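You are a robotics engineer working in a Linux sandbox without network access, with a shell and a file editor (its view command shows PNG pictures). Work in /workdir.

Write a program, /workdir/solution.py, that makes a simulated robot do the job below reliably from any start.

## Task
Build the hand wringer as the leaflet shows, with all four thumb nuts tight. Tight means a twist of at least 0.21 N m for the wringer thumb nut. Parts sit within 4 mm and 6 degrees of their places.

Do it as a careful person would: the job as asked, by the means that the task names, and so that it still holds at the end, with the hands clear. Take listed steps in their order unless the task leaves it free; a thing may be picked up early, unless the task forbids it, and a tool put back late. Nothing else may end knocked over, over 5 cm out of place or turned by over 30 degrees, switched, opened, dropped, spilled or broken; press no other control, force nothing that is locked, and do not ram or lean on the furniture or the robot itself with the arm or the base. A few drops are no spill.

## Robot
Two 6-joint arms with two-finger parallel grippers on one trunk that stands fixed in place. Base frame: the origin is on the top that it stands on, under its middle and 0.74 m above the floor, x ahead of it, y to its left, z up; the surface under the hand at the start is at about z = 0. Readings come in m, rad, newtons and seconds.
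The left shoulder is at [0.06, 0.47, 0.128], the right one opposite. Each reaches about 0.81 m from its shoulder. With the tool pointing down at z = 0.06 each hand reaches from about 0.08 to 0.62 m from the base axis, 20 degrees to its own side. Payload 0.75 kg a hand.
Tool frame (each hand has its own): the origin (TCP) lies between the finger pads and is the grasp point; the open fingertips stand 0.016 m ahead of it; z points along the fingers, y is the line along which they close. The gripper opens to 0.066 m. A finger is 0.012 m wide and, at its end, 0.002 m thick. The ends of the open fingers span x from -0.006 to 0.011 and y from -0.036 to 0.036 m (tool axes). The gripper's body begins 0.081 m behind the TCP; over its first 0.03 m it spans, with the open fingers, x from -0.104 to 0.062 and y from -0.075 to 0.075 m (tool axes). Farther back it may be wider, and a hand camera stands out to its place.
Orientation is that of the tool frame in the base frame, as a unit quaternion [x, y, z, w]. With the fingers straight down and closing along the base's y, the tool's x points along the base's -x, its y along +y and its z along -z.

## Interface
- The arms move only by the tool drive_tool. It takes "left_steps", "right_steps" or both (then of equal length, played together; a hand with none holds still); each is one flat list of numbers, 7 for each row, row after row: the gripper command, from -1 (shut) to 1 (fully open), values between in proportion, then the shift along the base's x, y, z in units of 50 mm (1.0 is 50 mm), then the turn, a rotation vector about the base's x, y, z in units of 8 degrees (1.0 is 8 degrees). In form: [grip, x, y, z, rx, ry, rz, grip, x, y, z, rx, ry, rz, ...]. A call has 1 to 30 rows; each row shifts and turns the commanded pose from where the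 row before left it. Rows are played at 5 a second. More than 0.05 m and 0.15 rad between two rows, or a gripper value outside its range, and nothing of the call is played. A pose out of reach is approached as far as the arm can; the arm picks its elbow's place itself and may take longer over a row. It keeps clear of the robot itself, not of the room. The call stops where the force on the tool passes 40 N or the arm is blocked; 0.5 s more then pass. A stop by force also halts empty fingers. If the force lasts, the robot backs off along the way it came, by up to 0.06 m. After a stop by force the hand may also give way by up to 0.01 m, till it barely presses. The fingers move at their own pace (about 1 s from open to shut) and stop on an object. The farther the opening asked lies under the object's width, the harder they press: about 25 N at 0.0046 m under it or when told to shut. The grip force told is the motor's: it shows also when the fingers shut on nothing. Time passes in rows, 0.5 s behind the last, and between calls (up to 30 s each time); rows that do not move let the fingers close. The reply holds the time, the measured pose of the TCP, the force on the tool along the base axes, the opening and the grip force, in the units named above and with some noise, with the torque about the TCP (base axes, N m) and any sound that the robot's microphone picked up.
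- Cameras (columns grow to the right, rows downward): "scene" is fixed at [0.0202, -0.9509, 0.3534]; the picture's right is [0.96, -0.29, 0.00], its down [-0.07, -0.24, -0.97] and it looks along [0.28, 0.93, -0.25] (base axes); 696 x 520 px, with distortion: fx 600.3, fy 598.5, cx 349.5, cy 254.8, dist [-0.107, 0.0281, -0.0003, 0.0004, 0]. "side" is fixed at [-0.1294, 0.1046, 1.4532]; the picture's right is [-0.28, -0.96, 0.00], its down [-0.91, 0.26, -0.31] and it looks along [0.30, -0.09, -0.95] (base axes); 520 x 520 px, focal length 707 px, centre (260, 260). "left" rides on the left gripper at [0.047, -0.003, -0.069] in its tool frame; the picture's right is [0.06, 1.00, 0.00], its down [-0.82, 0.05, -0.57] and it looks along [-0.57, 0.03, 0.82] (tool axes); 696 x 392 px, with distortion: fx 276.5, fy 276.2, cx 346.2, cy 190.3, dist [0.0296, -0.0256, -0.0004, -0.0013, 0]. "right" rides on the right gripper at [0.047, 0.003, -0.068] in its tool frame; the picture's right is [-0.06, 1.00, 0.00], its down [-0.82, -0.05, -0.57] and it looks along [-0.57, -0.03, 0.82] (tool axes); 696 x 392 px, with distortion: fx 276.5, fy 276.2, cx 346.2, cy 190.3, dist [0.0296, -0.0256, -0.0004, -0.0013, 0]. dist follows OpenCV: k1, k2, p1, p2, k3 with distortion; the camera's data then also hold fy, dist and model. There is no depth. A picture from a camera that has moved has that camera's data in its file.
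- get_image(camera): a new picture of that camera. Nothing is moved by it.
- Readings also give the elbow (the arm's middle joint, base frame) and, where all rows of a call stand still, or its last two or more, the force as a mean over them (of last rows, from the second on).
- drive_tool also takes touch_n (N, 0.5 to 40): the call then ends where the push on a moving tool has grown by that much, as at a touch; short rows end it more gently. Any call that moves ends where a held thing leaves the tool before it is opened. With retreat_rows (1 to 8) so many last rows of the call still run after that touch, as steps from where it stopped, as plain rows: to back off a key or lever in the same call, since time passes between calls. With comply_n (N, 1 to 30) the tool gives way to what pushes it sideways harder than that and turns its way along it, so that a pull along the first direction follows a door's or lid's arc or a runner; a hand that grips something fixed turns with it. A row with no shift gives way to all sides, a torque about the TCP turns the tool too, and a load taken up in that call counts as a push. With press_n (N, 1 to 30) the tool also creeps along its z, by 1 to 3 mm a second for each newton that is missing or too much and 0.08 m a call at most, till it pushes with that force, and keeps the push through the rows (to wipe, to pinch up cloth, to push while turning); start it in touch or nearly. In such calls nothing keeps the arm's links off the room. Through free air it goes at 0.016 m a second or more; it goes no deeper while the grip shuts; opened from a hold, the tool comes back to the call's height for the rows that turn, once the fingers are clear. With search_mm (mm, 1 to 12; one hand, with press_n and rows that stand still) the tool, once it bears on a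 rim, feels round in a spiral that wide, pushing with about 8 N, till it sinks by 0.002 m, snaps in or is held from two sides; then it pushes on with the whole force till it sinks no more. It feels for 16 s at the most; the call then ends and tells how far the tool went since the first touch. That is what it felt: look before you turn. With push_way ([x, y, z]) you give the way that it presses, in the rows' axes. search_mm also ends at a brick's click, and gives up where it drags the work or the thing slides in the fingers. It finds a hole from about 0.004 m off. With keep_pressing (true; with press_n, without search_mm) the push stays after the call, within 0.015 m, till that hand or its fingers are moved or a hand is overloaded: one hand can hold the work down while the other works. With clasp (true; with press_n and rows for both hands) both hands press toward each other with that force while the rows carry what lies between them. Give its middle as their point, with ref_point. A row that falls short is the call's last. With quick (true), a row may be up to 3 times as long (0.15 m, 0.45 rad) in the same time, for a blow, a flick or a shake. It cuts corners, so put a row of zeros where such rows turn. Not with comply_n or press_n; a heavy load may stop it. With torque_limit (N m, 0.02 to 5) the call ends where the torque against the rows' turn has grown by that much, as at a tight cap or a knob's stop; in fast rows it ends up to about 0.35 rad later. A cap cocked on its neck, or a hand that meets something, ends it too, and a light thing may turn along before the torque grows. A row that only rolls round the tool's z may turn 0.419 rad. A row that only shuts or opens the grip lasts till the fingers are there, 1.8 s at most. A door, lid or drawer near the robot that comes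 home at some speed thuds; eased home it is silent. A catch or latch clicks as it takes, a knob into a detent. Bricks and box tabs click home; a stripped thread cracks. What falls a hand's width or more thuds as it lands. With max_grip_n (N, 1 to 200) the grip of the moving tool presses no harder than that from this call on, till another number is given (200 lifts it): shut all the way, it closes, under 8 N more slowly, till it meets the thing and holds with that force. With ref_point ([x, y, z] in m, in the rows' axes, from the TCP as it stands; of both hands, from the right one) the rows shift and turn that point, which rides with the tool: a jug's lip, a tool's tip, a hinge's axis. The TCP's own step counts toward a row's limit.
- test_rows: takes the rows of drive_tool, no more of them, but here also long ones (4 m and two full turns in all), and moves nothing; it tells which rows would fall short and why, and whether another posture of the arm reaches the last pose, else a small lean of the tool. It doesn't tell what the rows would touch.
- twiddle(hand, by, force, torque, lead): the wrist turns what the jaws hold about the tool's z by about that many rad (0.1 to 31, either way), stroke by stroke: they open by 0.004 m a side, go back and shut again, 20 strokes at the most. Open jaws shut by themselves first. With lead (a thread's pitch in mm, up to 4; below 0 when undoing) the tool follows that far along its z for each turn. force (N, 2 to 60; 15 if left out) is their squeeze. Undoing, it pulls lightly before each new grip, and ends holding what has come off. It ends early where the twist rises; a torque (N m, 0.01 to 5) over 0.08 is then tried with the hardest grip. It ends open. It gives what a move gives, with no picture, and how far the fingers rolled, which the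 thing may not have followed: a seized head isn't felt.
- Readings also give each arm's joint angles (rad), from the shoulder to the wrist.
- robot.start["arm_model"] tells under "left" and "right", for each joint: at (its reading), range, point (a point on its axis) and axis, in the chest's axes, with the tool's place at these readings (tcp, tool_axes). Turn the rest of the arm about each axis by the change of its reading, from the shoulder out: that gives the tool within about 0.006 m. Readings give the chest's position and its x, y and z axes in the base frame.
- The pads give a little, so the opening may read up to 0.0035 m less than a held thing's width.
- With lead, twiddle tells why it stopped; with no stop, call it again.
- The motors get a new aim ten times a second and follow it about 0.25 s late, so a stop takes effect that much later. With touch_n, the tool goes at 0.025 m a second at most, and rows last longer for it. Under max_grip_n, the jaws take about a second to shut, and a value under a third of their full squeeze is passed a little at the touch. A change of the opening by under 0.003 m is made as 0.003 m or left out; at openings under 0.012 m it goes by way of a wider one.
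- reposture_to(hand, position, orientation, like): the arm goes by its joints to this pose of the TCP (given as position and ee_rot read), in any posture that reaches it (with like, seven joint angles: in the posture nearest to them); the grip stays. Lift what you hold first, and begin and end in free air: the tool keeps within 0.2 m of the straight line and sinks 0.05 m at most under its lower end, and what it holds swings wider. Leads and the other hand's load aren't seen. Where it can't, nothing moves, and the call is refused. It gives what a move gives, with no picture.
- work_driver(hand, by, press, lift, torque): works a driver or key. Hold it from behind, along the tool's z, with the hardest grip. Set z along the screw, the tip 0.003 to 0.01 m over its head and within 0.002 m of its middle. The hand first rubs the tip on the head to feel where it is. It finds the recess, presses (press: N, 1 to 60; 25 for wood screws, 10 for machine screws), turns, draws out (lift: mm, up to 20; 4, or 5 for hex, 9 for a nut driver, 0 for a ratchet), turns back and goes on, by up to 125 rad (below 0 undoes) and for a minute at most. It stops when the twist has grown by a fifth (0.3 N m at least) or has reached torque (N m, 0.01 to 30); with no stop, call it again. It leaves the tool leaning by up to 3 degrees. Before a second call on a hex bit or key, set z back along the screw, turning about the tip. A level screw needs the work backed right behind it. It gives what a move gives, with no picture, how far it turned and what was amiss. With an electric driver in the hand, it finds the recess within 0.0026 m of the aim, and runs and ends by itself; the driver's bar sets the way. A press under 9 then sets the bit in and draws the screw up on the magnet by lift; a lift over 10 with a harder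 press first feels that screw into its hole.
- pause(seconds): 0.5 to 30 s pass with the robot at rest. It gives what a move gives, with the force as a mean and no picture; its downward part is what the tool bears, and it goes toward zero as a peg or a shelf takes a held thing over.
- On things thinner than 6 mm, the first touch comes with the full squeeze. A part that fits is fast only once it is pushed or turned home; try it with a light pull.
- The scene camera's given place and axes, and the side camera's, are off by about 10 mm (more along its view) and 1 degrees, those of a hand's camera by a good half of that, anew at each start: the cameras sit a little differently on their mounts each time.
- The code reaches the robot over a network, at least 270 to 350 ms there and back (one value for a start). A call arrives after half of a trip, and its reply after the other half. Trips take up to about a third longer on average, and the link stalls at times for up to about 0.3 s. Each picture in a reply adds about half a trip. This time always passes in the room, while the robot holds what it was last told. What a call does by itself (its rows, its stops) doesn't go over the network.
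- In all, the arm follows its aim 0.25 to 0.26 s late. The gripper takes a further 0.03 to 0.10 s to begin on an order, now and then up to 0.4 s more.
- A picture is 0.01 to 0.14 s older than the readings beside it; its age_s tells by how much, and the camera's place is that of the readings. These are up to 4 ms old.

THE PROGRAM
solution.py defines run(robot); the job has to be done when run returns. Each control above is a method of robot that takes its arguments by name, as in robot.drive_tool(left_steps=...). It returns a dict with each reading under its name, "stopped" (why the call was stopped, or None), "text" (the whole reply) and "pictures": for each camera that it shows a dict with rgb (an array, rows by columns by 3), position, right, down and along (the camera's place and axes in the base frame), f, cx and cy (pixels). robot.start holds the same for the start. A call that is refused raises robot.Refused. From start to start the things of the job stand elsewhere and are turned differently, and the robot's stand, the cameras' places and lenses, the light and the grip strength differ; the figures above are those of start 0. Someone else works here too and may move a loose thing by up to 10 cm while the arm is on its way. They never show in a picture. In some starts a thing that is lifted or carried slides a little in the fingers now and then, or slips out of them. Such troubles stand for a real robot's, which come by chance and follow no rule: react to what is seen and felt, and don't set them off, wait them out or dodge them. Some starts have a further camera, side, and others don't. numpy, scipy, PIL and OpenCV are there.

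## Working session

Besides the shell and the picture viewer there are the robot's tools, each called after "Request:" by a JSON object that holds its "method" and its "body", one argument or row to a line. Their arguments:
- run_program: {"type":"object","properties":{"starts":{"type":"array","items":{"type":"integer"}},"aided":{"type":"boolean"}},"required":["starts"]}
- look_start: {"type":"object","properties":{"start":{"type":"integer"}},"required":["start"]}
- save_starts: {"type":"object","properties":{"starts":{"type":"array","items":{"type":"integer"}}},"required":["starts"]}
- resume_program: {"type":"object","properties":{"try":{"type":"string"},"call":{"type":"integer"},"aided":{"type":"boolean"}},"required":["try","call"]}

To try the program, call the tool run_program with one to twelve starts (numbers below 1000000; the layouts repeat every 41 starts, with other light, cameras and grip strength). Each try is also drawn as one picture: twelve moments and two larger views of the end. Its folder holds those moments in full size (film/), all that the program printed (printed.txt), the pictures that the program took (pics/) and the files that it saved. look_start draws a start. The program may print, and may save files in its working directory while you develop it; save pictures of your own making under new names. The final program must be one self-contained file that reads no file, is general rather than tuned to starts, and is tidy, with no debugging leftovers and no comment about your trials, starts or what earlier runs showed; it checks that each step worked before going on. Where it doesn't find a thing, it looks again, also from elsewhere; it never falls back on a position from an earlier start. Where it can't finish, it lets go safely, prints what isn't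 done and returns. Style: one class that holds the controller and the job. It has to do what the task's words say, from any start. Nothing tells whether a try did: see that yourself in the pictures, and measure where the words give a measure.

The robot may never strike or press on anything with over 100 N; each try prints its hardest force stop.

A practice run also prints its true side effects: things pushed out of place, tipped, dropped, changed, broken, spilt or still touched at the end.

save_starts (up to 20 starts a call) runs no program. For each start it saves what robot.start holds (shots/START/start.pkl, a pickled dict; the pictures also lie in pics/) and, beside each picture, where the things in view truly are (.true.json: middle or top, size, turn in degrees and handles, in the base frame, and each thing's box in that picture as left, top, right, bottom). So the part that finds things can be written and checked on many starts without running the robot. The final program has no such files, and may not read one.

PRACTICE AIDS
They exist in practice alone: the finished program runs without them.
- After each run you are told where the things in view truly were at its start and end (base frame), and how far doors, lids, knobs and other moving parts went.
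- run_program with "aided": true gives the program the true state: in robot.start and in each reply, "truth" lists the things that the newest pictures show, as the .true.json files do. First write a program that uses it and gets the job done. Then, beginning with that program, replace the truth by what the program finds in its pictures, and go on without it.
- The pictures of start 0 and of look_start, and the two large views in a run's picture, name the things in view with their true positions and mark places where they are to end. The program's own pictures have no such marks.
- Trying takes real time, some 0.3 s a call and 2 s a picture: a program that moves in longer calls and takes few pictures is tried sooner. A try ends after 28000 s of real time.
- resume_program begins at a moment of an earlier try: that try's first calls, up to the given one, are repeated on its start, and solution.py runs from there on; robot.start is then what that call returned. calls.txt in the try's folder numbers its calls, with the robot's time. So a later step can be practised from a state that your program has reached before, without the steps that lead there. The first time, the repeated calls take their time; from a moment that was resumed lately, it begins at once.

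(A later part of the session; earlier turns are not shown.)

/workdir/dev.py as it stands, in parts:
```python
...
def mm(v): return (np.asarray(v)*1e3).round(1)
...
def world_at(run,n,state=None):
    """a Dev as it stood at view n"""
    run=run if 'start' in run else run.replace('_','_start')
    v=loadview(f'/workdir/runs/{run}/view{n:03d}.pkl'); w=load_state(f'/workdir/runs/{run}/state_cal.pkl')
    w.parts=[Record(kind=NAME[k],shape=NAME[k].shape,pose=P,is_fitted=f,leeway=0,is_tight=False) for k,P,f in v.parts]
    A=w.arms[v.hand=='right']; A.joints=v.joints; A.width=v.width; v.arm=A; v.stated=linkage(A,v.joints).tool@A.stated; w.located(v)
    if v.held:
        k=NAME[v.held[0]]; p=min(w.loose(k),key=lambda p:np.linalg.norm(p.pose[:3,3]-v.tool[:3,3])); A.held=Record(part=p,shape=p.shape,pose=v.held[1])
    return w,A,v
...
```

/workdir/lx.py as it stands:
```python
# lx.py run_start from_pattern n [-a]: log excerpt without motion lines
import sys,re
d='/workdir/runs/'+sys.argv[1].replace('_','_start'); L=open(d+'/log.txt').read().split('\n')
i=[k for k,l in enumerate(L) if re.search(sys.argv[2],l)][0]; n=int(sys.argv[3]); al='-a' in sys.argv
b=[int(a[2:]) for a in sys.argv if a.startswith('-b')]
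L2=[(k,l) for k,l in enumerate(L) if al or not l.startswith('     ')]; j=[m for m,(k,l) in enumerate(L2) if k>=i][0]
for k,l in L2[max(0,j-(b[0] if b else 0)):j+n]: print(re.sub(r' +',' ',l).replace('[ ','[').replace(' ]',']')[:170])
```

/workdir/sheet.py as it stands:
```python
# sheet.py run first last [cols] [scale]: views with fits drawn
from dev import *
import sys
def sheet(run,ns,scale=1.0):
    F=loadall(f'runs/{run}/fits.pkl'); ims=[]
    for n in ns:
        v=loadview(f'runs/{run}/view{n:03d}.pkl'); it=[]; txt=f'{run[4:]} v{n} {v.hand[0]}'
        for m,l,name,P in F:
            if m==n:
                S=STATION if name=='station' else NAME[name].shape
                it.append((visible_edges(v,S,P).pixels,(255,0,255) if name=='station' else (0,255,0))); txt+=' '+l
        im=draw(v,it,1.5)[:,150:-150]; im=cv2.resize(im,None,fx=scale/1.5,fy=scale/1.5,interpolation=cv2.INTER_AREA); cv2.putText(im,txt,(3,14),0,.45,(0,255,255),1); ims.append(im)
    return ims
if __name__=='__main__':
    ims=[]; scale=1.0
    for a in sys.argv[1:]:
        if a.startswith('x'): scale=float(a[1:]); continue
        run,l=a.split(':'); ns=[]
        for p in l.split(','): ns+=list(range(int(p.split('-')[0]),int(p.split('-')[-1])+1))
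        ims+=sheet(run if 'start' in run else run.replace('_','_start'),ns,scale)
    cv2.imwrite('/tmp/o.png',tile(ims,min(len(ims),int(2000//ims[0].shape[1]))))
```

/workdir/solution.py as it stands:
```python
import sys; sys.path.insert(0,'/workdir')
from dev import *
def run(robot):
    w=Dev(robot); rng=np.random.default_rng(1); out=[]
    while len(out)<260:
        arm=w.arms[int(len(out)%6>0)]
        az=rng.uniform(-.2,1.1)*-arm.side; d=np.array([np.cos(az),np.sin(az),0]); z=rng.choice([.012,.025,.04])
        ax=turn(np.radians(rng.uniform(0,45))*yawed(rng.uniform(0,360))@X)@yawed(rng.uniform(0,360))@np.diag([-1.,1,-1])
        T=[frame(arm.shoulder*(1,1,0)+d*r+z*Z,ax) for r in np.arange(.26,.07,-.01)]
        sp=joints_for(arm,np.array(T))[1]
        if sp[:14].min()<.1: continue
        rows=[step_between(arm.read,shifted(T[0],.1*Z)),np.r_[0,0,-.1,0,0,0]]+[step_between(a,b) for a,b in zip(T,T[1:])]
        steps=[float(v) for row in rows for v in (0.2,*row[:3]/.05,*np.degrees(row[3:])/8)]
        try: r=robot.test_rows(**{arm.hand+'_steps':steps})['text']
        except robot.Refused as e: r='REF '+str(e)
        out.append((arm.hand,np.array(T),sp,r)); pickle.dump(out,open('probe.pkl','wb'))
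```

```bash
cd /workdir; cat > w5.py <<'E'
from dev import *
import sys
run=sys.argv[1].replace('_','_start')
for n in range(int(sys.argv[2]),int(sys.argv[3])):
    d=pickle.load(open(f'runs/{run}/view{n:03d}.pkl','rb'))
    print(n,d['hand'][0],d['held'] and d['held'][0][:8],' '.join('%s%s t%d'%(t['name'][:6],mm(t['centre']).round().astype(int),t['tilt']) for t in d['truth'] if any(k in t['name'] for k in sys.argv[4:])))
E
python w5.py 018_25 60 82 tall roller; python lx.py 018_25 'aim v60' 24 -a | cut -c1-150
```

```text
60 r tall bea drive [423 -63  64] t124 pressu[247 240  50] t11 tall b[424  48  85] t0 tall b[ 424 -124  212] t179
61 r tall bea drive [423 -63  64] t124 pressu[247 240  50] t11 tall b[424  48  85] t0 tall b[ 424 -148  187] t180
62 r tall bea drive [423 -63  64] t124 pressu[247 240  50] t11 tall b[424  48  85] t0 tall b[ 423 -149   86] t180
63 r None drive [423 -63  64] t124 pressu[247 240  50] t11 tall b[424  48  85] t0 tall b[ 423 -148   85] t180
64 l None drive [423 -63  64] t124 pressu[247 240  50] t11 tall b[424  48  85] t0 tall b[ 423 -148   85] t180
65 l None drive [423 -63  64] t124 pressu[247 240  50] t11 tall b[424  48  85] t0 tall b[ 423 -148   85] t180
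66 l pressure drive [423 -63  64] t124 pressu[247 242  84] t11 tall b[424  48  85] t0 tall b[ 423 -148   85] t180
67 l pressure drive [423 -63  64] t124 pressu[398 -68 212] t3 tall b[424  48  85] t0 tall b[ 423 -148   85] t180
68 l pressure drive [423 -63  64] t124 pressu[425 -52 110] t4 tall b[424  48  85] t0 tall b[ 424 -149   90] t180
69 l pressure drive [423 -63  64] t124 pressu[398 -67 215] t3 tall b[424  48  85] t0 tall b[ 424 -149   85] t180
70 l pressure drive [423 -63  64] t124 pressu[424 -52 111] t4 tall b[424  48  85] t0 tall b[ 424 -149   90] t180
71 l pressure drive [423 -63  64] t124 pressu[398 -66 217] t4 tall b[424  48  85] t0 tall b[ 424 -149   85] t180
72 l pressure drive [423 -63  64] t124 pressu[425 -52 112] t5 tall b[424  48  85] t0 tall b[ 424 -148   87] t178
73 l None drive [423 -63  64] t124 pressu[248 240  50] t11 tall b[424  48  85] t0 tall b[ 424 -147   85] t180
74 l None drive [423 -63  64] t124 pressu[248 240  50] t11 tall b[424  48  85] t0 tall b[ 424 -147   85] t180
75 l None drive [423 -63  64] t124 pressu[248 240  50] t11 tall b[424  48  85] t0 tall b[ 424 -147   85] t180
76 l None drive [423 -63  64] t124 pressu[248 240  50] t11 tall b[424  48  85] t0 tall b[ 424 -147   85] t180
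77 l pressure drive [423 -63  64] t124 pressu[248 242  85] t11 tall b[424  48  85] t0 tall b[ 424 -147   85] t180
78 l pressure drive [423 -63  64] t124 pressu[398 -72 206] t3 tall b[424  48  85] t0 tall b[ 424 -147   85] t180
79 l pressure drive [423 -63  64] t124 pressu[424 -57 110] t5 tall b[424  48  85] t0 tall b[ 423 -149   85] t180
80 l pressure drive [423 -63  64] t124 pressu[398 -67 216] t4 tall b[424  48  85] t0 tall b[ 423 -149   85] t180
81 l pressure drive [423 -63  64] t124 pressu[425 -52 109] t4 tall b[424  48  85] t0 tall b[ 424 -149   85] t180
 aim v60 [-0.2 0.9 0.1] [-0.1 -0.1 -0.1] lean 37 off [1. 25.4 -1.5]
 r t=510 #200 n4 err [0.3 -0.2 1.5] [-1.3 0.6 -6.6 3.6 6.2 -3.7] [3.9 8.2 1.5] w18.8 
 r t=512 #201 n5 err [0.3 0.9 0.7] [2.1 1.1 -1.8 -5. -0.6 5.8] [0.3 0. 3.1] w18.8 
 r t=514 #202 n6 err [0.6 0.6 -0.7] [-0.7 1.7 0.6 -0.5 -4.5 -0.8] [1.1 0.5 2.1] w18.8 
 r t=516 #203 n6 err [-0.4 -0.3 -0.] [-0.6 -0.4 -0.9 4. 3.1 -1.5] [0.5 0.2 2.6] w18.8 
 r t=518 #204 n6 err [0.2 -0.8 -0.3] [-2.6 -2.2 3.3 2.8 -3.1 -2.7] [0.7 -1. 2.1] w18.8 
 entry [0.1 -0.8 -0.4] [0.1 0.1 0.]
 r t=521 #205 n6 err [0.1 -0.1 1.] [-1.9 -2.3 -0.8 4.5 -1.4 -5.1] [1.2 0.6 2.4] w18.8 
 view 61 crept [0. 0.5 -0.1]
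 grip v61r 0.80 share 0.81 [-0. -0.1 0.1] [0.1 0.1 0.2] T[-0.1 6.9 0.2] t180
 entered True [0.3 0.4 0.8] [0.1 0.1 -0.] calls 2
 r t=523 #207 n5 err [-0.7 0.7 1.2] [2.6 -2.3 0.3 -1.8 -0.3 -2.9] [0.9 -0.4 2.2] w18.8 
 r t=525 #208 n5 err [-0.8 0.3 -0.3] [1.7 0.1 0.2 1.1 1.6 -6.] [0.8 0.9 1.9] w18.8 
 r t=527 #209 n5 err [0.2 0.6 0.2] [-0.4 -0.7 0.8 -0.2 -4.7 -8.2] [0.8 1. 3.4] w18.8 
 r t=529 #210 n5 err [0.1 0.1 1.3] [0.2 -0.8 -3.8 3.1 5.2 -6.4] [-0.6 -0.2 2.5] w18.8 
 r t=531 #211 n5 err [-0.6 0.1 3.4] [2.8 -8.3 2.3 -5. 2.3 -0.6] [0.5 1.6 4.6] w18.8 
 view 62 crept [0. -0.2 0.2]
 grip v62r 0.78 share 0.44 [0. -0.1 -0.1] [0.1 -0.2 0.2] T[-0.2 6.4 -0.1] t180
 lowered True [-0.6 -0.1 0.8] [-0. -0.4 0.1]
 r open 27.8 -> w27.7 f0.0
 r t=538 #214 n17 err [1. -1.6 1.3] [-2. -1.4 -1.2 -4.1 3.7 -0.6] [1.1 1.3 -3.6] w27.7 
 view 63 crept [0.2 0.1 0.5]
 inplace v63 True 0.90 share 0.12 [-0.1 -0.4 0.] [0. 0. 0.1] T[-0.8 7.9 -0.3] t180
STATE pressure0 call 215 t 538 cpu 74
```

```bash
cd /workdir; python sheet.py x1.0 018_25:68-68 018_25:70-70 018_25:79-79 018_25:81-81; python - <<'E'
from dev import *
for n in (67,68,69,70,72,79,81,82,83,84):
    d=pickle.load(open(f'runs/018_start25/view{n:03d}.pkl','rb'))
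    for t in d['truth']:
        if 'pressure' in t['name']: print(n,{k:t[k] for k in t if k not in('name','box')})
print([t for t in d['truth'] if 'tall' in t['name'] or 'drive' in t['name']])
E
python lx.py 018_25 'aim v67' 16 -a | cut -c1-150
```

```text
67 {'centre': [0.398, -0.068, 0.212], 'size': [0.224, 0.04, 0.04], 'yaw': 90.0, 'tilt': 3, 'foot_top_z': [0.19, 0.234]}
68 {'centre': [0.425, -0.052, 0.11], 'size': [0.224, 0.04, 0.04], 'yaw': 90.0, 'tilt': 4, 'foot_top_z': [0.089, 0.132]}
69 {'centre': [0.398, -0.067, 0.215], 'size': [0.224, 0.04, 0.04], 'yaw': 90.0, 'tilt': 3, 'foot_top_z': [0.193, 0.236]}
70 {'centre': [0.424, -0.052, 0.111], 'size': [0.224, 0.04, 0.04], 'yaw': 90.0, 'tilt': 4, 'foot_top_z': [0.089, 0.133]}
72 {'centre': [0.425, -0.052, 0.112], 'size': [0.224, 0.04, 0.04], 'yaw': 89.0, 'tilt': 5, 'foot_top_z': [0.086, 0.137]}
79 {'centre': [0.424, -0.057, 0.11], 'size': [0.224, 0.04, 0.04], 'yaw': 90.0, 'tilt': 5, 'foot_top_z': [0.084, 0.135]}
81 {'centre': [0.425, -0.052, 0.109], 'size': [0.224, 0.04, 0.04], 'yaw': 90.0, 'tilt': 4, 'foot_top_z': [0.088, 0.131]}
82 {'centre': [0.424, -0.052, 0.105], 'size': [0.224, 0.04, 0.04], 'yaw': 90.0, 'tilt': 1, 'foot_top_z': [0.085, 0.125]}
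83 {'centre': [0.424, -0.052, 0.105], 'size': [0.224, 0.04, 0.04], 'yaw': 90.0, 'tilt': 1, 'foot_top_z': [0.085, 0.125]}
84 {'centre': [0.424, -0.052, 0.105], 'size': [0.224, 0.04, 0.04], 'yaw': 90.0, 'tilt': 1, 'foot_top_z': [0.085, 0.125]}
[{'name': 'drive roller', 'centre': [0.423, -0.063, 0.064], 'size': [0.25, 0.062, 0.062], 'yaw': -90.0, 'tilt': 124, 'foot_top_z': [0.021, 0.107]}, {'name': 'tall bearing block', 'centre': [0.424, 0.048, 0.085], 'size': [0.02, 0.08, 0.041], 'yaw': 91.0, 'tilt': 0, 'foot_top_z': [0.065, 0.106]}, {'name': 'tall bearing block', 'centre': [0.424, -0.149, 0.085], 'size': [0.02, 0.08, 0.041], 'yaw': 90.0, 'tilt': 180, 'foot_top_z': [0.065, 0.106]}]
 aim v67 [0.1 -0. -0.5] [0.1 0. -0.2] lean 33 off [-25.4 -16.3 17.]
 l t=572 #230 n4 err [-0.6 -1.5 -5.] [-2.6 18.9 -22.4 2.2 19. -0.4] [12.3 -16. 0.3] w38.6 
 l t=575 #231 n9 err [-0.4 2.2 -0.1] [0.7 -6.7 11.1 3.8 -1.4 0.9] [0.1 -1.2 1.] w38.6 
 l t=577 #232 n6 err [-0.4 -0.7 0.1] [-0. 4.6 -9.8 -3.4 10. 6.] [1.8 -1. 1.4] w38.6 
 l t=579 #233 n6 err [-0.6 0.3 -1.7] [-1.4 -4.1 14. 2.2 -13.4 -0.6] [0.4 -1.2 0.] w38.6 
 l t=582 #234 n6 err [0.9 -1.4 1.8] [1.4 8.3 -21.3 -4.3 16. 2.2] [-0.1 0.7 0.1] w38.6 
 l t=584 #235 n6 err [-1.1 0.6 -0.8] [-2.3 -5.4 12.2 5.3 -8.2 -2.1] [-0.7 -1.3 0.7] w38.6 
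 entry [-1.1 0.7 -0.8] [0.1 -0.2 0.]
 l t=588 #236 n18 err [1.9 0.4 4.6] [1.1 -2.1 -10.9 7.8 9.4 -5.5] [10.9 -14.7 0.7] w38.6 
 l t=590 #237 n2 err [2.2 0.4 7.7] [1.8 -11.4 -0.8 5. -3.2 3.4] [5.5 -7.6 12.6] w38.6 
 view 68 crept [0.2 -0.3 0.3]
 grip v68l 0.62 share 0.34 [0. -0.1 -0.3] [0. -0.2 -0.1] T[-2. 5.1 -1.7] t4
 lowered False [2.3 0.3 6.9] [-0.4 -0.9 0.]
 l t=594 #239 n13 err [0.2 -0.3 -3.] [-0.3 -0.6 11.4 0.2 -11.7 -4.5] [-10.2 12.9 -6.5] w38.6 
 l t=596 #240 n4 err [1.9 -1.2 -0.8] [1.4 14.1 -23.1 0.5 10.8 -5.6] [4.3 -5.9 -5.2] w38.6 
 view 69 crept [-0.2 -0.3 -0.]
```

View /tmp/o.png

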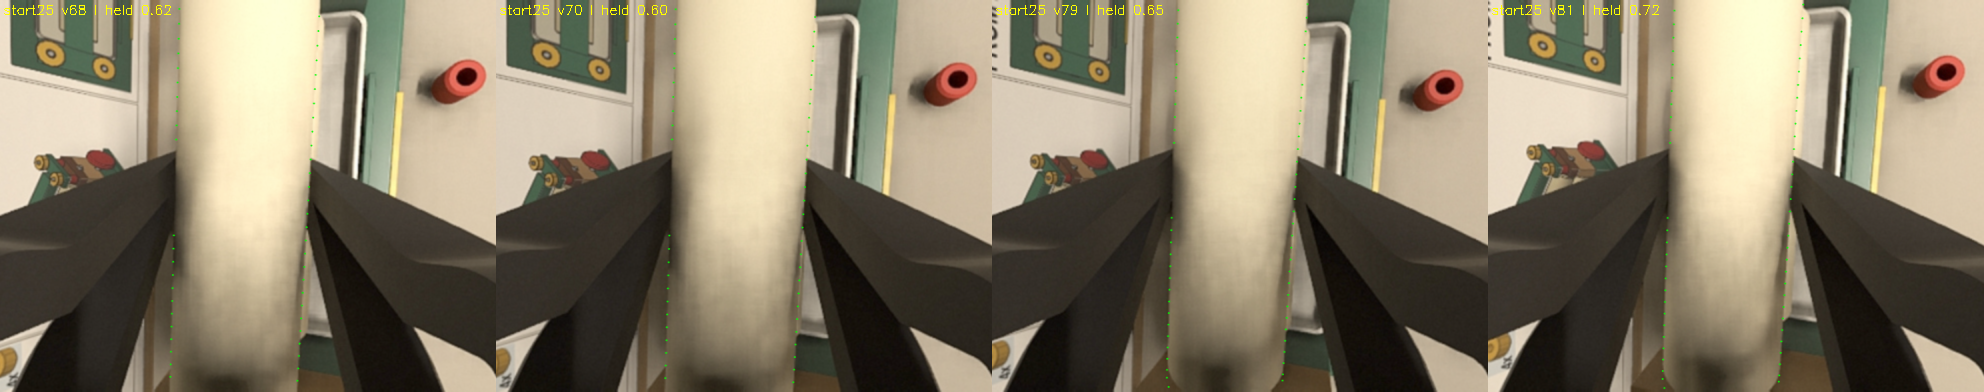

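```bash
cd /workdir; cp -r src src_018; cat w1.py; cat w2.py; python w1.py 018 'rubber buffer' | tail -70
```

```text
# true aim error for buffers and nuts
from dev import *
import sys,glob,re
for d in sorted(glob.glob('runs/%s_start*'%sys.argv[1])):
    F=loadall(d+'/fits.pkl'); L=open(d+'/log.txt').read().split('\n')
    for n,l,name,P in F:
        if l!='aim': continue
        H=[f for f in F if f[0]==n and f[1].startswith('held')][-1]
        if H[2] not in sys.argv[2:]: continue
        v=loadview(f'{d}/view{n:03d}.pkl'); kind=NAME[H[2]]
        tb=sorted([t for t in v.truth if 'block' in t['name'] and t['centre'][2]>.07],key=lambda t:t['centre'][1])
        if len(tb)<2 or tb[-1]['centre'][1]-tb[0]['centre'][1]<.15: continue
        lo=np.mean([t['centre'] for t in tb if t['centre'][1]<tb[0]['centre'][1]+.05],0); hi=np.mean([t['centre'] for t in tb if t['centre'][1]>tb[0]['centre'][1]+.05],0)
        B=frame(((lo+hi)/2*(1,1,0)+MAT_TOP*Z),yawed(heading(hi-lo)-90))
        k=np.argmin([np.linalg.norm(carry(P,(x*MM,y*MM,.17))[:2]-H[3][:2,3]) for x,y in ROD_PLACES])
        idx=[i for i,x in enumerate(L) if x.startswith('  aim v%d '%n)][0]
        nf=sum(1 for nm,_,f in v.parts if nm==kind.name and f); k=nf
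        rod=np.r_[ROD_PLACES[k],ROD_TOP]*MM
        Tr=carry(B,rod)-carry(P,rod)
        c=carry(H[3],(kind.shape.low+kind.shape.high)/2); T=[t for t in v.truth if NAME.get(t['name']) is kind]; t=min(T,key=lambda t:np.linalg.norm(np.array(t['centre'])-c)); Tb=np.array(t['centre'])-c
        res=[x for x in L[idx:idx+120] if x.startswith('  entered') or x.startswith('  lowered')][:2]
        e=Tb-Tr
        print(d[10:].ljust(8),'v%d'%n,v.hand[0],k,'lean',L[idx].split('lean')[1].split()[0],H[1][5:],'Tb',mm(Tb),'Tr',mm(Tr),'err',mm(e),'|%.1f|'%(1e3*np.linalg.norm(e[:2])),' '.join(re.sub(r' +',' ',r.split(']')[0][2:]).replace('entered ','').replace('lowered ','') for r in res),res and res[0].split()[-1])
# squash of held buffers
from dev import *
import sys,glob,re
def squashed(view,point,s):
    s=np.array(s); return Record(**{**vars(view),'focal':view.focal*s,'centre':view.centre+(1-s)*(project(view,point)-view.centre)})
for d in sorted(glob.glob('runs/018_start*'))+sorted(glob.glob('runs/015_start[069]')):
    L=open(d+'/log.txt').read().split('\n'); on=False; k=0
    for i,l in enumerate(L):
        if l.startswith(' plan'): on='rubber' in l; first=True; lean=l.split('lean')[1].split()[0]
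        if on and 'open 0.0' in l and first: wl=l.split('->')[1]
        if on and l.startswith('  grip') and first:
            first=False; n=int(re.search(r'v(\d+)',l).group(1)); v=loadview(f'{d}/view{n:03d}.pkl'); P=v.tool@v.held[1]; k+=1
            if k>3 or abs(P[2,2])<.9: continue
            ray=unit(P[:3,3]-v.pose[:3,3]); out=[]
            for sx in (1,1.02):
              for s in (1,.97,.94,.91,.88):
                f=fit_pose(squashed(v,P[:3,3],(s,sx)),BUFFER.shape,P,firmness((2.5,.7,2.5),(1.5,6,1.5),v.tool[:3,:3]),[],5)
                out.append('%.2f/%4.1f'%(f.support,1e3*(f.pose[:3,3]-P[:3,3])@ray))
              out.append('|')
            print(d[5:].replace('start','').ljust(7),'ln',lean.rjust(2),wl,' '.join(out))
tart13   v74 l 0 lean 15 0.70 Tb [-0.3 -0.2  0.5] Tr [-0.1  0.  -1. ] err [-0.2 -0.2  1.5] |0.3| False [-0.7 1.5 6.6 False [-0.7 1.5 46.2 5
tart13   v75 l 0 lean 16 0.67 Tb [-0.1 -0.7  1.7] Tr [-0.2 -0.  -1. ] err [ 0.1 -0.6  2.8] |0.6| True [ 0.5 -0.4 2.2 True [0.6 0.2 0.6 5
tart13   v82 l 1 lean 23 0.68 Tb [-0.1 -1.2  0.9] Tr [ 1.  -0.3 -3.2] err [-1.1 -0.9  4.1] |1.4| True [ 0.6 0.6 -0.2 True [ 0.3 -0.3 -0.1 2
tart13   v94 r 2 lean 22 0.72 Tb [ 0.5 -1.3  1.9] Tr [ 0.8 -1.2 -0.5] err [-0.3 -0.1  2.4] |0.3| True [-0.1 -0.2 2.1 True [ 0.9 -0. 0.9 2
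tart13   v100 r 3 lean 38 0.71 Tb [ 0.5 -1.5  1.9] Tr [ 1.2 -1.3  0.6] err [-0.7 -0.1  1.3] |0.7| True [-1.2 1.6 1.9 True [ 0.2 -0.6 1.7 2
tart14   v82 l 0 lean 15 0.77 Tb [1.1 0.1 2.3] Tr [1.2 1.3 0. ] err [-0.1 -1.2  2.3] |1.2| True [0.1 0.6 2.1 True [ 0.4 0.3 -0.5 2
tart14   v88 l 1 lean 15 0.77 Tb [0.5 0.3 1.4] Tr [1.6 0.8 0. ] err [-1.1 -0.5  1.4] |1.2| True [ 0.1 -0.1 3.4 True [0.3 0.3 0.1 2
tart14   v94 r 2 lean 16 0.79 Tb [ 3.4 -0.1  0.3] Tr [ 3.9  0.4 -0.5] err [-0.5 -0.4  0.8] |0.7| False [-0.3 0.7 7.6 False [-0.3 0.7 47.2 5
tart14   v95 r 2 lean 16 0.81 Tb [3.  0.9 0.7] Tr [ 4.   0.3 -0.3] err [-1.   0.5  1.1] |1.1| True [0.1 0.5 0.4 True [ 0.9 -0.7 1.2 2
tart14   v101 r 3 lean 23 0.78 Tb [3.4 0.6 1.3] Tr [4.  0.2 0.2] err [-0.6  0.4  1.1] |0.7| True [0.5 0.6 1.8 True [ 0.6 -0. 0.9 2
tart18   v335 r 0 lean 45 0.77 Tb [-5.5  4.5  1.9] Tr [-4.7  5.3  0.5] err [-0.8 -0.8  1.4] |1.1| True [-0.6 0.1 3.9 True [-0.3 0.6 -1.2 2
tart18   v341 r 1 lean 45 0.77 Tb [-6.2  4.   1.3] Tr [-4.9  4.5  2.2] err [-1.3 -0.5 -0.8] |1.4| True [-0.8 0. 2.  False [-0.4 0.3 3.5 2
tart18   v344 r 1 lean 44 0.91 Tb [-6.4  4.6 -1.3] Tr [-5.   4.3  0.2] err [-1.4  0.3 -1.5] |1.4| True [-0.8 0.9 -1.7 True [0. 0.7 0.6 2
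tart19   v82 r 0 lean 45 0.79 Tb [-0.1 -6.4  2.2] Tr [ 0.1 -5.2 -0. ] err [-0.2 -1.2  2.3] |1.2| False [-2.2 3.1 8.  False [-2.2 3.1 47.6 5
tart19   v83 r 0 lean 46 0.85 Tb [-0.2 -6.3  0.4] Tr [-0.1 -4.9 -0.2] err [-0.1 -1.4  0.6] |1.4| True [-0.2 0.1 0.4 True [-0.1 0.2 -0.3 2
tart19   v89 r 1 lean 45 0.80 Tb [ 0.8 -6.1  2.6] Tr [ 0.9 -4.7 -0.3] err [-0.1 -1.5  2.9] |1.5| True [-0.4 0.4 1.1 True [-0.2 -0.2 0.  2
tart19   v95 r 2 lean 15 0.76 Tb [-1.8 -5.3  1.4] Tr [-1.5 -6.  -0.3] err [-0.2  0.7  1.7] |0.7| True [-0.1 0.5 0.2 True [ 0.1 -0.1 -1.1 2
tart19   v106 r 3 lean 8 0.83 Tb [-1.3 -5.1  1.2] Tr [-2.2 -5.   1. ] err [ 0.9 -0.1  0.2] |0.9| True [-1. -0.2 -1.3 True [0.4 0.1 0.7 4
tart2    v98 l 0 lean 38 0.77 Tb [-7.2  1.4  1. ] Tr [-7.5  0.9 -2.2] err [0.3 0.5 3.1] |0.5| True [0.2 0.2 6.  True [2.4 2.2 4.5 2
tart2    v101 l 0 lean 26 0.30 Tb [ 5.6 20.2 38.8] Tr [-7.8  0.4 -0.2] err [13.4 19.9 38.9] |24.0| True [2.4 2.2 4.5 True [1.3 0.8 4.4 3
tart2    v107 l 0 lean 45 0.71 Tb [-6.3  1.9  2.2] Tr [-8.1  0.3 -1.3] err [1.8 1.7 3.5] |2.5| True [2.4 2.2 4.5 True [1.3 0.8 4.4 3
tart2    v110 l 0 lean 46 0.27 Tb [-6.4  1.1  1.4] Tr [-8.6  0.4 -1.3] err [2.3 0.7 2.7] |2.4| True [1.3 0.8 4.4 True [ 6.9 10.1 1.5 2
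tart2    v120 l 0 lean 44 0.70 Tb [-7.5  1.  -0.6] Tr [-7.8  0.5 -2. ] err [0.4 0.5 1.4] |0.6| True [3. 1.4 4.7 3
tart21   v74 l 0 lean 23 0.71 Tb [-5.3  9.9  0.2] Tr [-6.7  9.1  0.5] err [ 1.4  0.9 -0.3] |1.7| True [-0.3 -0.7 5.3 True [-0.3 -1.7 1.5 2
tart21   v78 l 0 lean 22 0.82 Tb [-5.7  9.8  0.2] Tr [-6.7  8.8  0.2] err [1.  1.1 0. ] |1.5| True [-1.5 -2.7 3.5 True [-1.4 -3.8 -7.6 4
tart21   v88 l 1 lean 1 0.67 Tb [-5.4  7.7  1.8] Tr [-5.5  8.3  1.5] err [ 0.1 -0.6  0.3] |0.6| True [-0.5 0.7 4.2 True [ 0.9 -0.3 2.5 7
tart21   v91 l 1 lean 11 0.64 Tb [-5.5  8.2  0.9] Tr [-5.1  8.4  1.8] err [-0.4 -0.2 -0.9] |0.5| True [ 0.9 -0.3 2.5 False [ 4.2 -0.9 18.8 5
tart21   v94 l 1 lean 40 0.68 Tb [-14.9   9.2  19.9] Tr [-6.5  6.9  1. ] err [-8.4  2.3 18.9] |8.7| True [-1.8 -0.3 0.5 False [ 4.2 -0. 23.4 2
tart21   v125 l 1 lean 1 0.70 Tb [-5.7  8.1  1.9] Tr [-5.9  8.1  2. ] err [ 0.2  0.  -0.1] |0.2| True [-0.4 0.4 6.  True [-0.5 -0.2 3.2 2
tart21   v131 r 2 lean 41 0.66 Tb [-2.3  7.7 -0.1] Tr [-2.1  7.9  0.4] err [-0.2 -0.2 -0.5] |0.3| True [ 0.1 0.2 -0.2 True [-0.4 0.8 1.8 2
tart21   v134 r 2 lean 39 0.65 Tb [-3.   8.  -0.3] Tr [-2.   7.7  0.5] err [-1.1  0.3 -0.8] |1.1| True [-0.4 0.8 1.8 True [ 0.1 0.4 -1.6 2
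tart21   v137 r 2 lean 37 0.62 Tb [-2.6  7.4 -0.2] Tr [-1.7  8.   0.6] err [-0.9 -0.6 -0.8] |1.1| True [ 0.1 0.4 -1.6 True [-2.7 0.7 5.5 2
tart21   v144 r 2 lean 48 0.69 Tb [-1.5  7.6 -0.5] Tr [-1.9  8.3  0.5] err [ 0.4 -0.7 -1. ] |0.7| True [-2.7 0.7 5.5 False [-2.1 1.7 8.8 2
tart21   v147 r 2 lean 54 0.56 Tb [0.7 7.7 1. ] Tr [-2.7  8.9  1.1] err [ 3.4 -1.2 -0.1] |3.6| False [-2.1 1.7 8.8 False [-2.1 1.7 48.4 6
tart21   v149 r 2 lean 60 0.61 Tb [-2.7  8.6  0.2] Tr [-2.6  8.8  0.5] err [-0.1 -0.2 -0.3] |0.2|  []
tart25   v103 l 0 lean 30 0.82 Tb [-3.3  8.1  0.7] Tr [-0.7  8.4  1.7] err [-2.6 -0.3 -1. ] |2.6| True [ 0.7 -0.1 3.1 False [ 1.9 -0.5 4.1 2
tart25   v106 l 0 lean 30 0.87 Tb [-2.7  8.6 -1.7] Tr [-1.3  8.6  0.9] err [-1.3  0.1 -2.6] |1.4| True [ 0.8 -0.1 2.3 True [ 1. -0.2 2.5 2
tart25   v112 r 1 lean 31 0.74 Tb [-5.3  6.4  0.9] Tr [-3.1  6.6  0.2] err [-2.2 -0.2  0.7] |2.2| True [-0.1 0.6 2.3 True [ 1.8 0.2 -0.6 2
tart25   v118 r 2 lean 7 0.66 Tb [-1.   6.6  1.4] Tr [-1.   7.  -0.5] err [-0.  -0.4  1.9] |0.4| True [-0.3 1. 2.2 True [ 0.6 0.3 -0.4 2
tart25   v124 r 3 lean 40 0.61 Tb [ 0.7  6.  -0.8] Tr [0.1 6.  0. ] err [ 0.6  0.  -0.8] |0.6| True [-0.5 0.2 -0.5 True [-1.5 0.1 1.6 2
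tart35   v91 l 0 lean 15 0.70 Tb [ 0.2 -0.5  1. ] Tr [ 1.  -1.1 -0.1] err [-0.8  0.6  1.1] |1.0| True [0.6 0.7 2.8 True [ 0.3 -0.2 -0.  2
tart35   v97 l 1 lean 30 0.75 Tb [-0.5 -1.6  1.8] Tr [ 0.1 -1.7 -0.8] err [-0.5  0.1  2.6] |0.6| True [-0.7 0.5 2.9 True [ 0. -0.2 -0.7 2
tart35   v103 r 2 lean 23 0.73 Tb [-0.6 -1.7  1.9] Tr [-1.5 -2.7 -0.9] err [0.9 1.  2.8] |1.4| True [-0. -0.1 0.3 True [0. 0.9 2.4 2
tart35   v109 r 3 lean 16 0.73 Tb [-0.5 -1.2  2.2] Tr [-1.6 -2.5  2.1] err [1.1 1.3 0.1] |1.7| False [-0.6 0.9 9.7 False [-0.6 0.9 49.3 5
tart35   v110 r 3 lean 17 0.74 Tb [-0.6 -1.3  1.2] Tr [-1.4 -2.4  2.3] err [ 0.8  1.1 -1.2] |1.4| True [-0.1 0. 0.8 True [-0.6 -0.5 -1.  2
tart4    v79 l 0 lean 22 0.78 Tb [-1.4  4.9  0.6] Tr [-0.8  5.7 -1.2] err [-0.6 -0.7  1.8] |0.9| True [0.1 0.6 2.5 False [-0.3 -0.6 4.5 2
tart4    v82 l 0 lean 23 0.83 Tb [-1.7  5.  -0. ] Tr [-0.8  5.9 -1. ] err [-0.9 -0.9  0.9] |1.3| True [-0.1 0.9 1.3 False [-0.2 -0.5 3.7 2
tart4    v85 l 0 lean 23 0.85 Tb [-2.   4.9 -0.4] Tr [-0.9  6.1 -1.2] err [-1.  -1.3  0.7] |1.6| False [-1.4 1.3 9.2 False [-1.4 1.3 48.8 5
tart4    v90 r 0 lean 36 0.82 Tb [-2.4  2.5  2.6] Tr [-1.3  4.6  0.4] err [-1.1 -2.1  2.2] |2.4| True [-0. 0.3 1.2 True [ 1.1 -0.6 0.1 2
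tart4    v96 r 1 lean 30 0.72 Tb [-2.4  2.9  2.4] Tr [-1.4  4.2 -0.7] err [-1.  -1.4  3.1] |1.7| True [-0.3 -0.2 1.8 True [ 1.5 0.5 -1.7 6
tart4    v102 r 2 lean 8 0.74 Tb [-0.   3.6  1.6] Tr [0.6 3.9 0.2] err [-0.7 -0.3  1.4] |0.7| True [-0.7 0.8 0.8 True [0.5 0.6 0.8 2
tart4    v120 r 3 lean 2 0.72 Tb [-1.7  3.1  3.1] Tr [1.3 3.9 0.1] err [-3.  -0.7  3. ] |3.1| True [ 0.8 0.8 -0.2 True [ 0.9 0.3 -2.3 3
tart5    v82 l 0 lean 15 0.74 Tb [-1.5  1.5  1.1] Tr [-1.7  2.2 -0.8] err [ 0.1 -0.7  2. ] |0.7| True [-0.3 -0.1 -0.6 True [ 0.2 -0.4 -1.7 2
tart5    v88 l 1 lean 23 0.72 Tb [-1.6  1.6  1. ] Tr [-1.6  1.6  0.9] err [0.  0.  0.1] |0.0| True [ 0.9 -0.1 1.5 True [ 1. -0.5 -0.2 2
tart5    v94 r 2 lean 15 0.79 Tb [-1.2  0.9  1. ] Tr [-0.8  1.  -0.7] err [-0.3 -0.1  1.7] |0.3| True [0.1 0.4 0.4 True [ 0.2 -0.3 -1.7 2
tart5    v100 r 3 lean 1 0.68 Tb [-1.2  0.8  1.2] Tr [ 0.5  0.6 -0. ] err [-1.7  0.2  1.3] |1.8| True [-0. -0.4 2.3 True [ 1.1 0.1 -0.9 2
tart7    v96 l 0 lean 23 0.72 Tb [ 1.8  0.4 -0.6] Tr [ 2.3  0.4 -0. ] err [-0.5 -0.  -0.5] |0.5| True [0.2 0.9 1.2 True [ 0.6 0.9 -0.4 2
tart7    v102 r 1 lean 47 0.52 Tb [1.  1.3 0.6] Tr [2.6 2.  0.4] err [-1.5 -0.8  0.2] |1.7| True [-2.5 -3.1 5.4 True [ 1.6 2.3 -0.3 3
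tart7    v108 r 2 lean 27 0.56 Tb [ 6.2  1.8 -3.7] Tr [2.3 1.2 0.9] err [ 3.9  0.6 -4.6] |4.0| True [14.8 2.2 -1.5 3
tart7    v137 l 2 lean 50 0.51 Tb [ 4.  -2.3 -0.1] Tr [1.2 1.4 0.5] err [ 2.8 -3.7 -0.6] |4.7| True [-0.2 -0.8 0.6 True [ 0.5 0.4 -0.4 4
tart7    v147 r 2 lean 15 0.80 Tb [1.7 1.7 1.6] Tr [0.9 0.8 0.2] err [0.8 0.9 1.3] |1.2| True [-0.2 -0.8 0.6 True [ 0.5 0.4 -0.4 4
tart7    v159 r 3 lean 8 0.72 Tb [2.6 1.6 1. ] Tr [1.3 1.  0.9] err [1.2 0.6 0.1] |1.4| True [-0.6 -0.3 2.  True [-0.2 0.9 -0.8 2
tart9    v73 l 0 lean 15 0.74 Tb [1.1 0.2 0.6] Tr [ 0.6  0.5 -0.3] err [ 0.5 -0.3  0.9] |0.6| True [-1. 0.7 4.1 True [ 0.1 -0.4 -1.6 6
tart9    v88 l 1 lean 1 0.66 Tb [0.4 1.  1.8] Tr [0.9 0.1 0.9] err [-0.5  0.9  0.9] |1.0| True [-0.2 0. 0.3 True [ 0.4 0. -0.7 2
tart9    v94 r 2 lean 23 0.73 Tb [0.7 1.1 1.6] Tr [ 0.9  0.1 -0.1] err [-0.2  1.   1.7] |1.0| True [-0. 0.6 2.2 True [ 0.4 0.7 -0.2 2
tart9    v100 r 3 lean 16 0.78 Tb [0.8 1.3 0.8] Tr [ 0.8 -0.  -0.6] err [-0.1  1.3  1.4] |1.3| True [-0.7 0.3 2.  True [-0.4 0.6 -1.5 2
```

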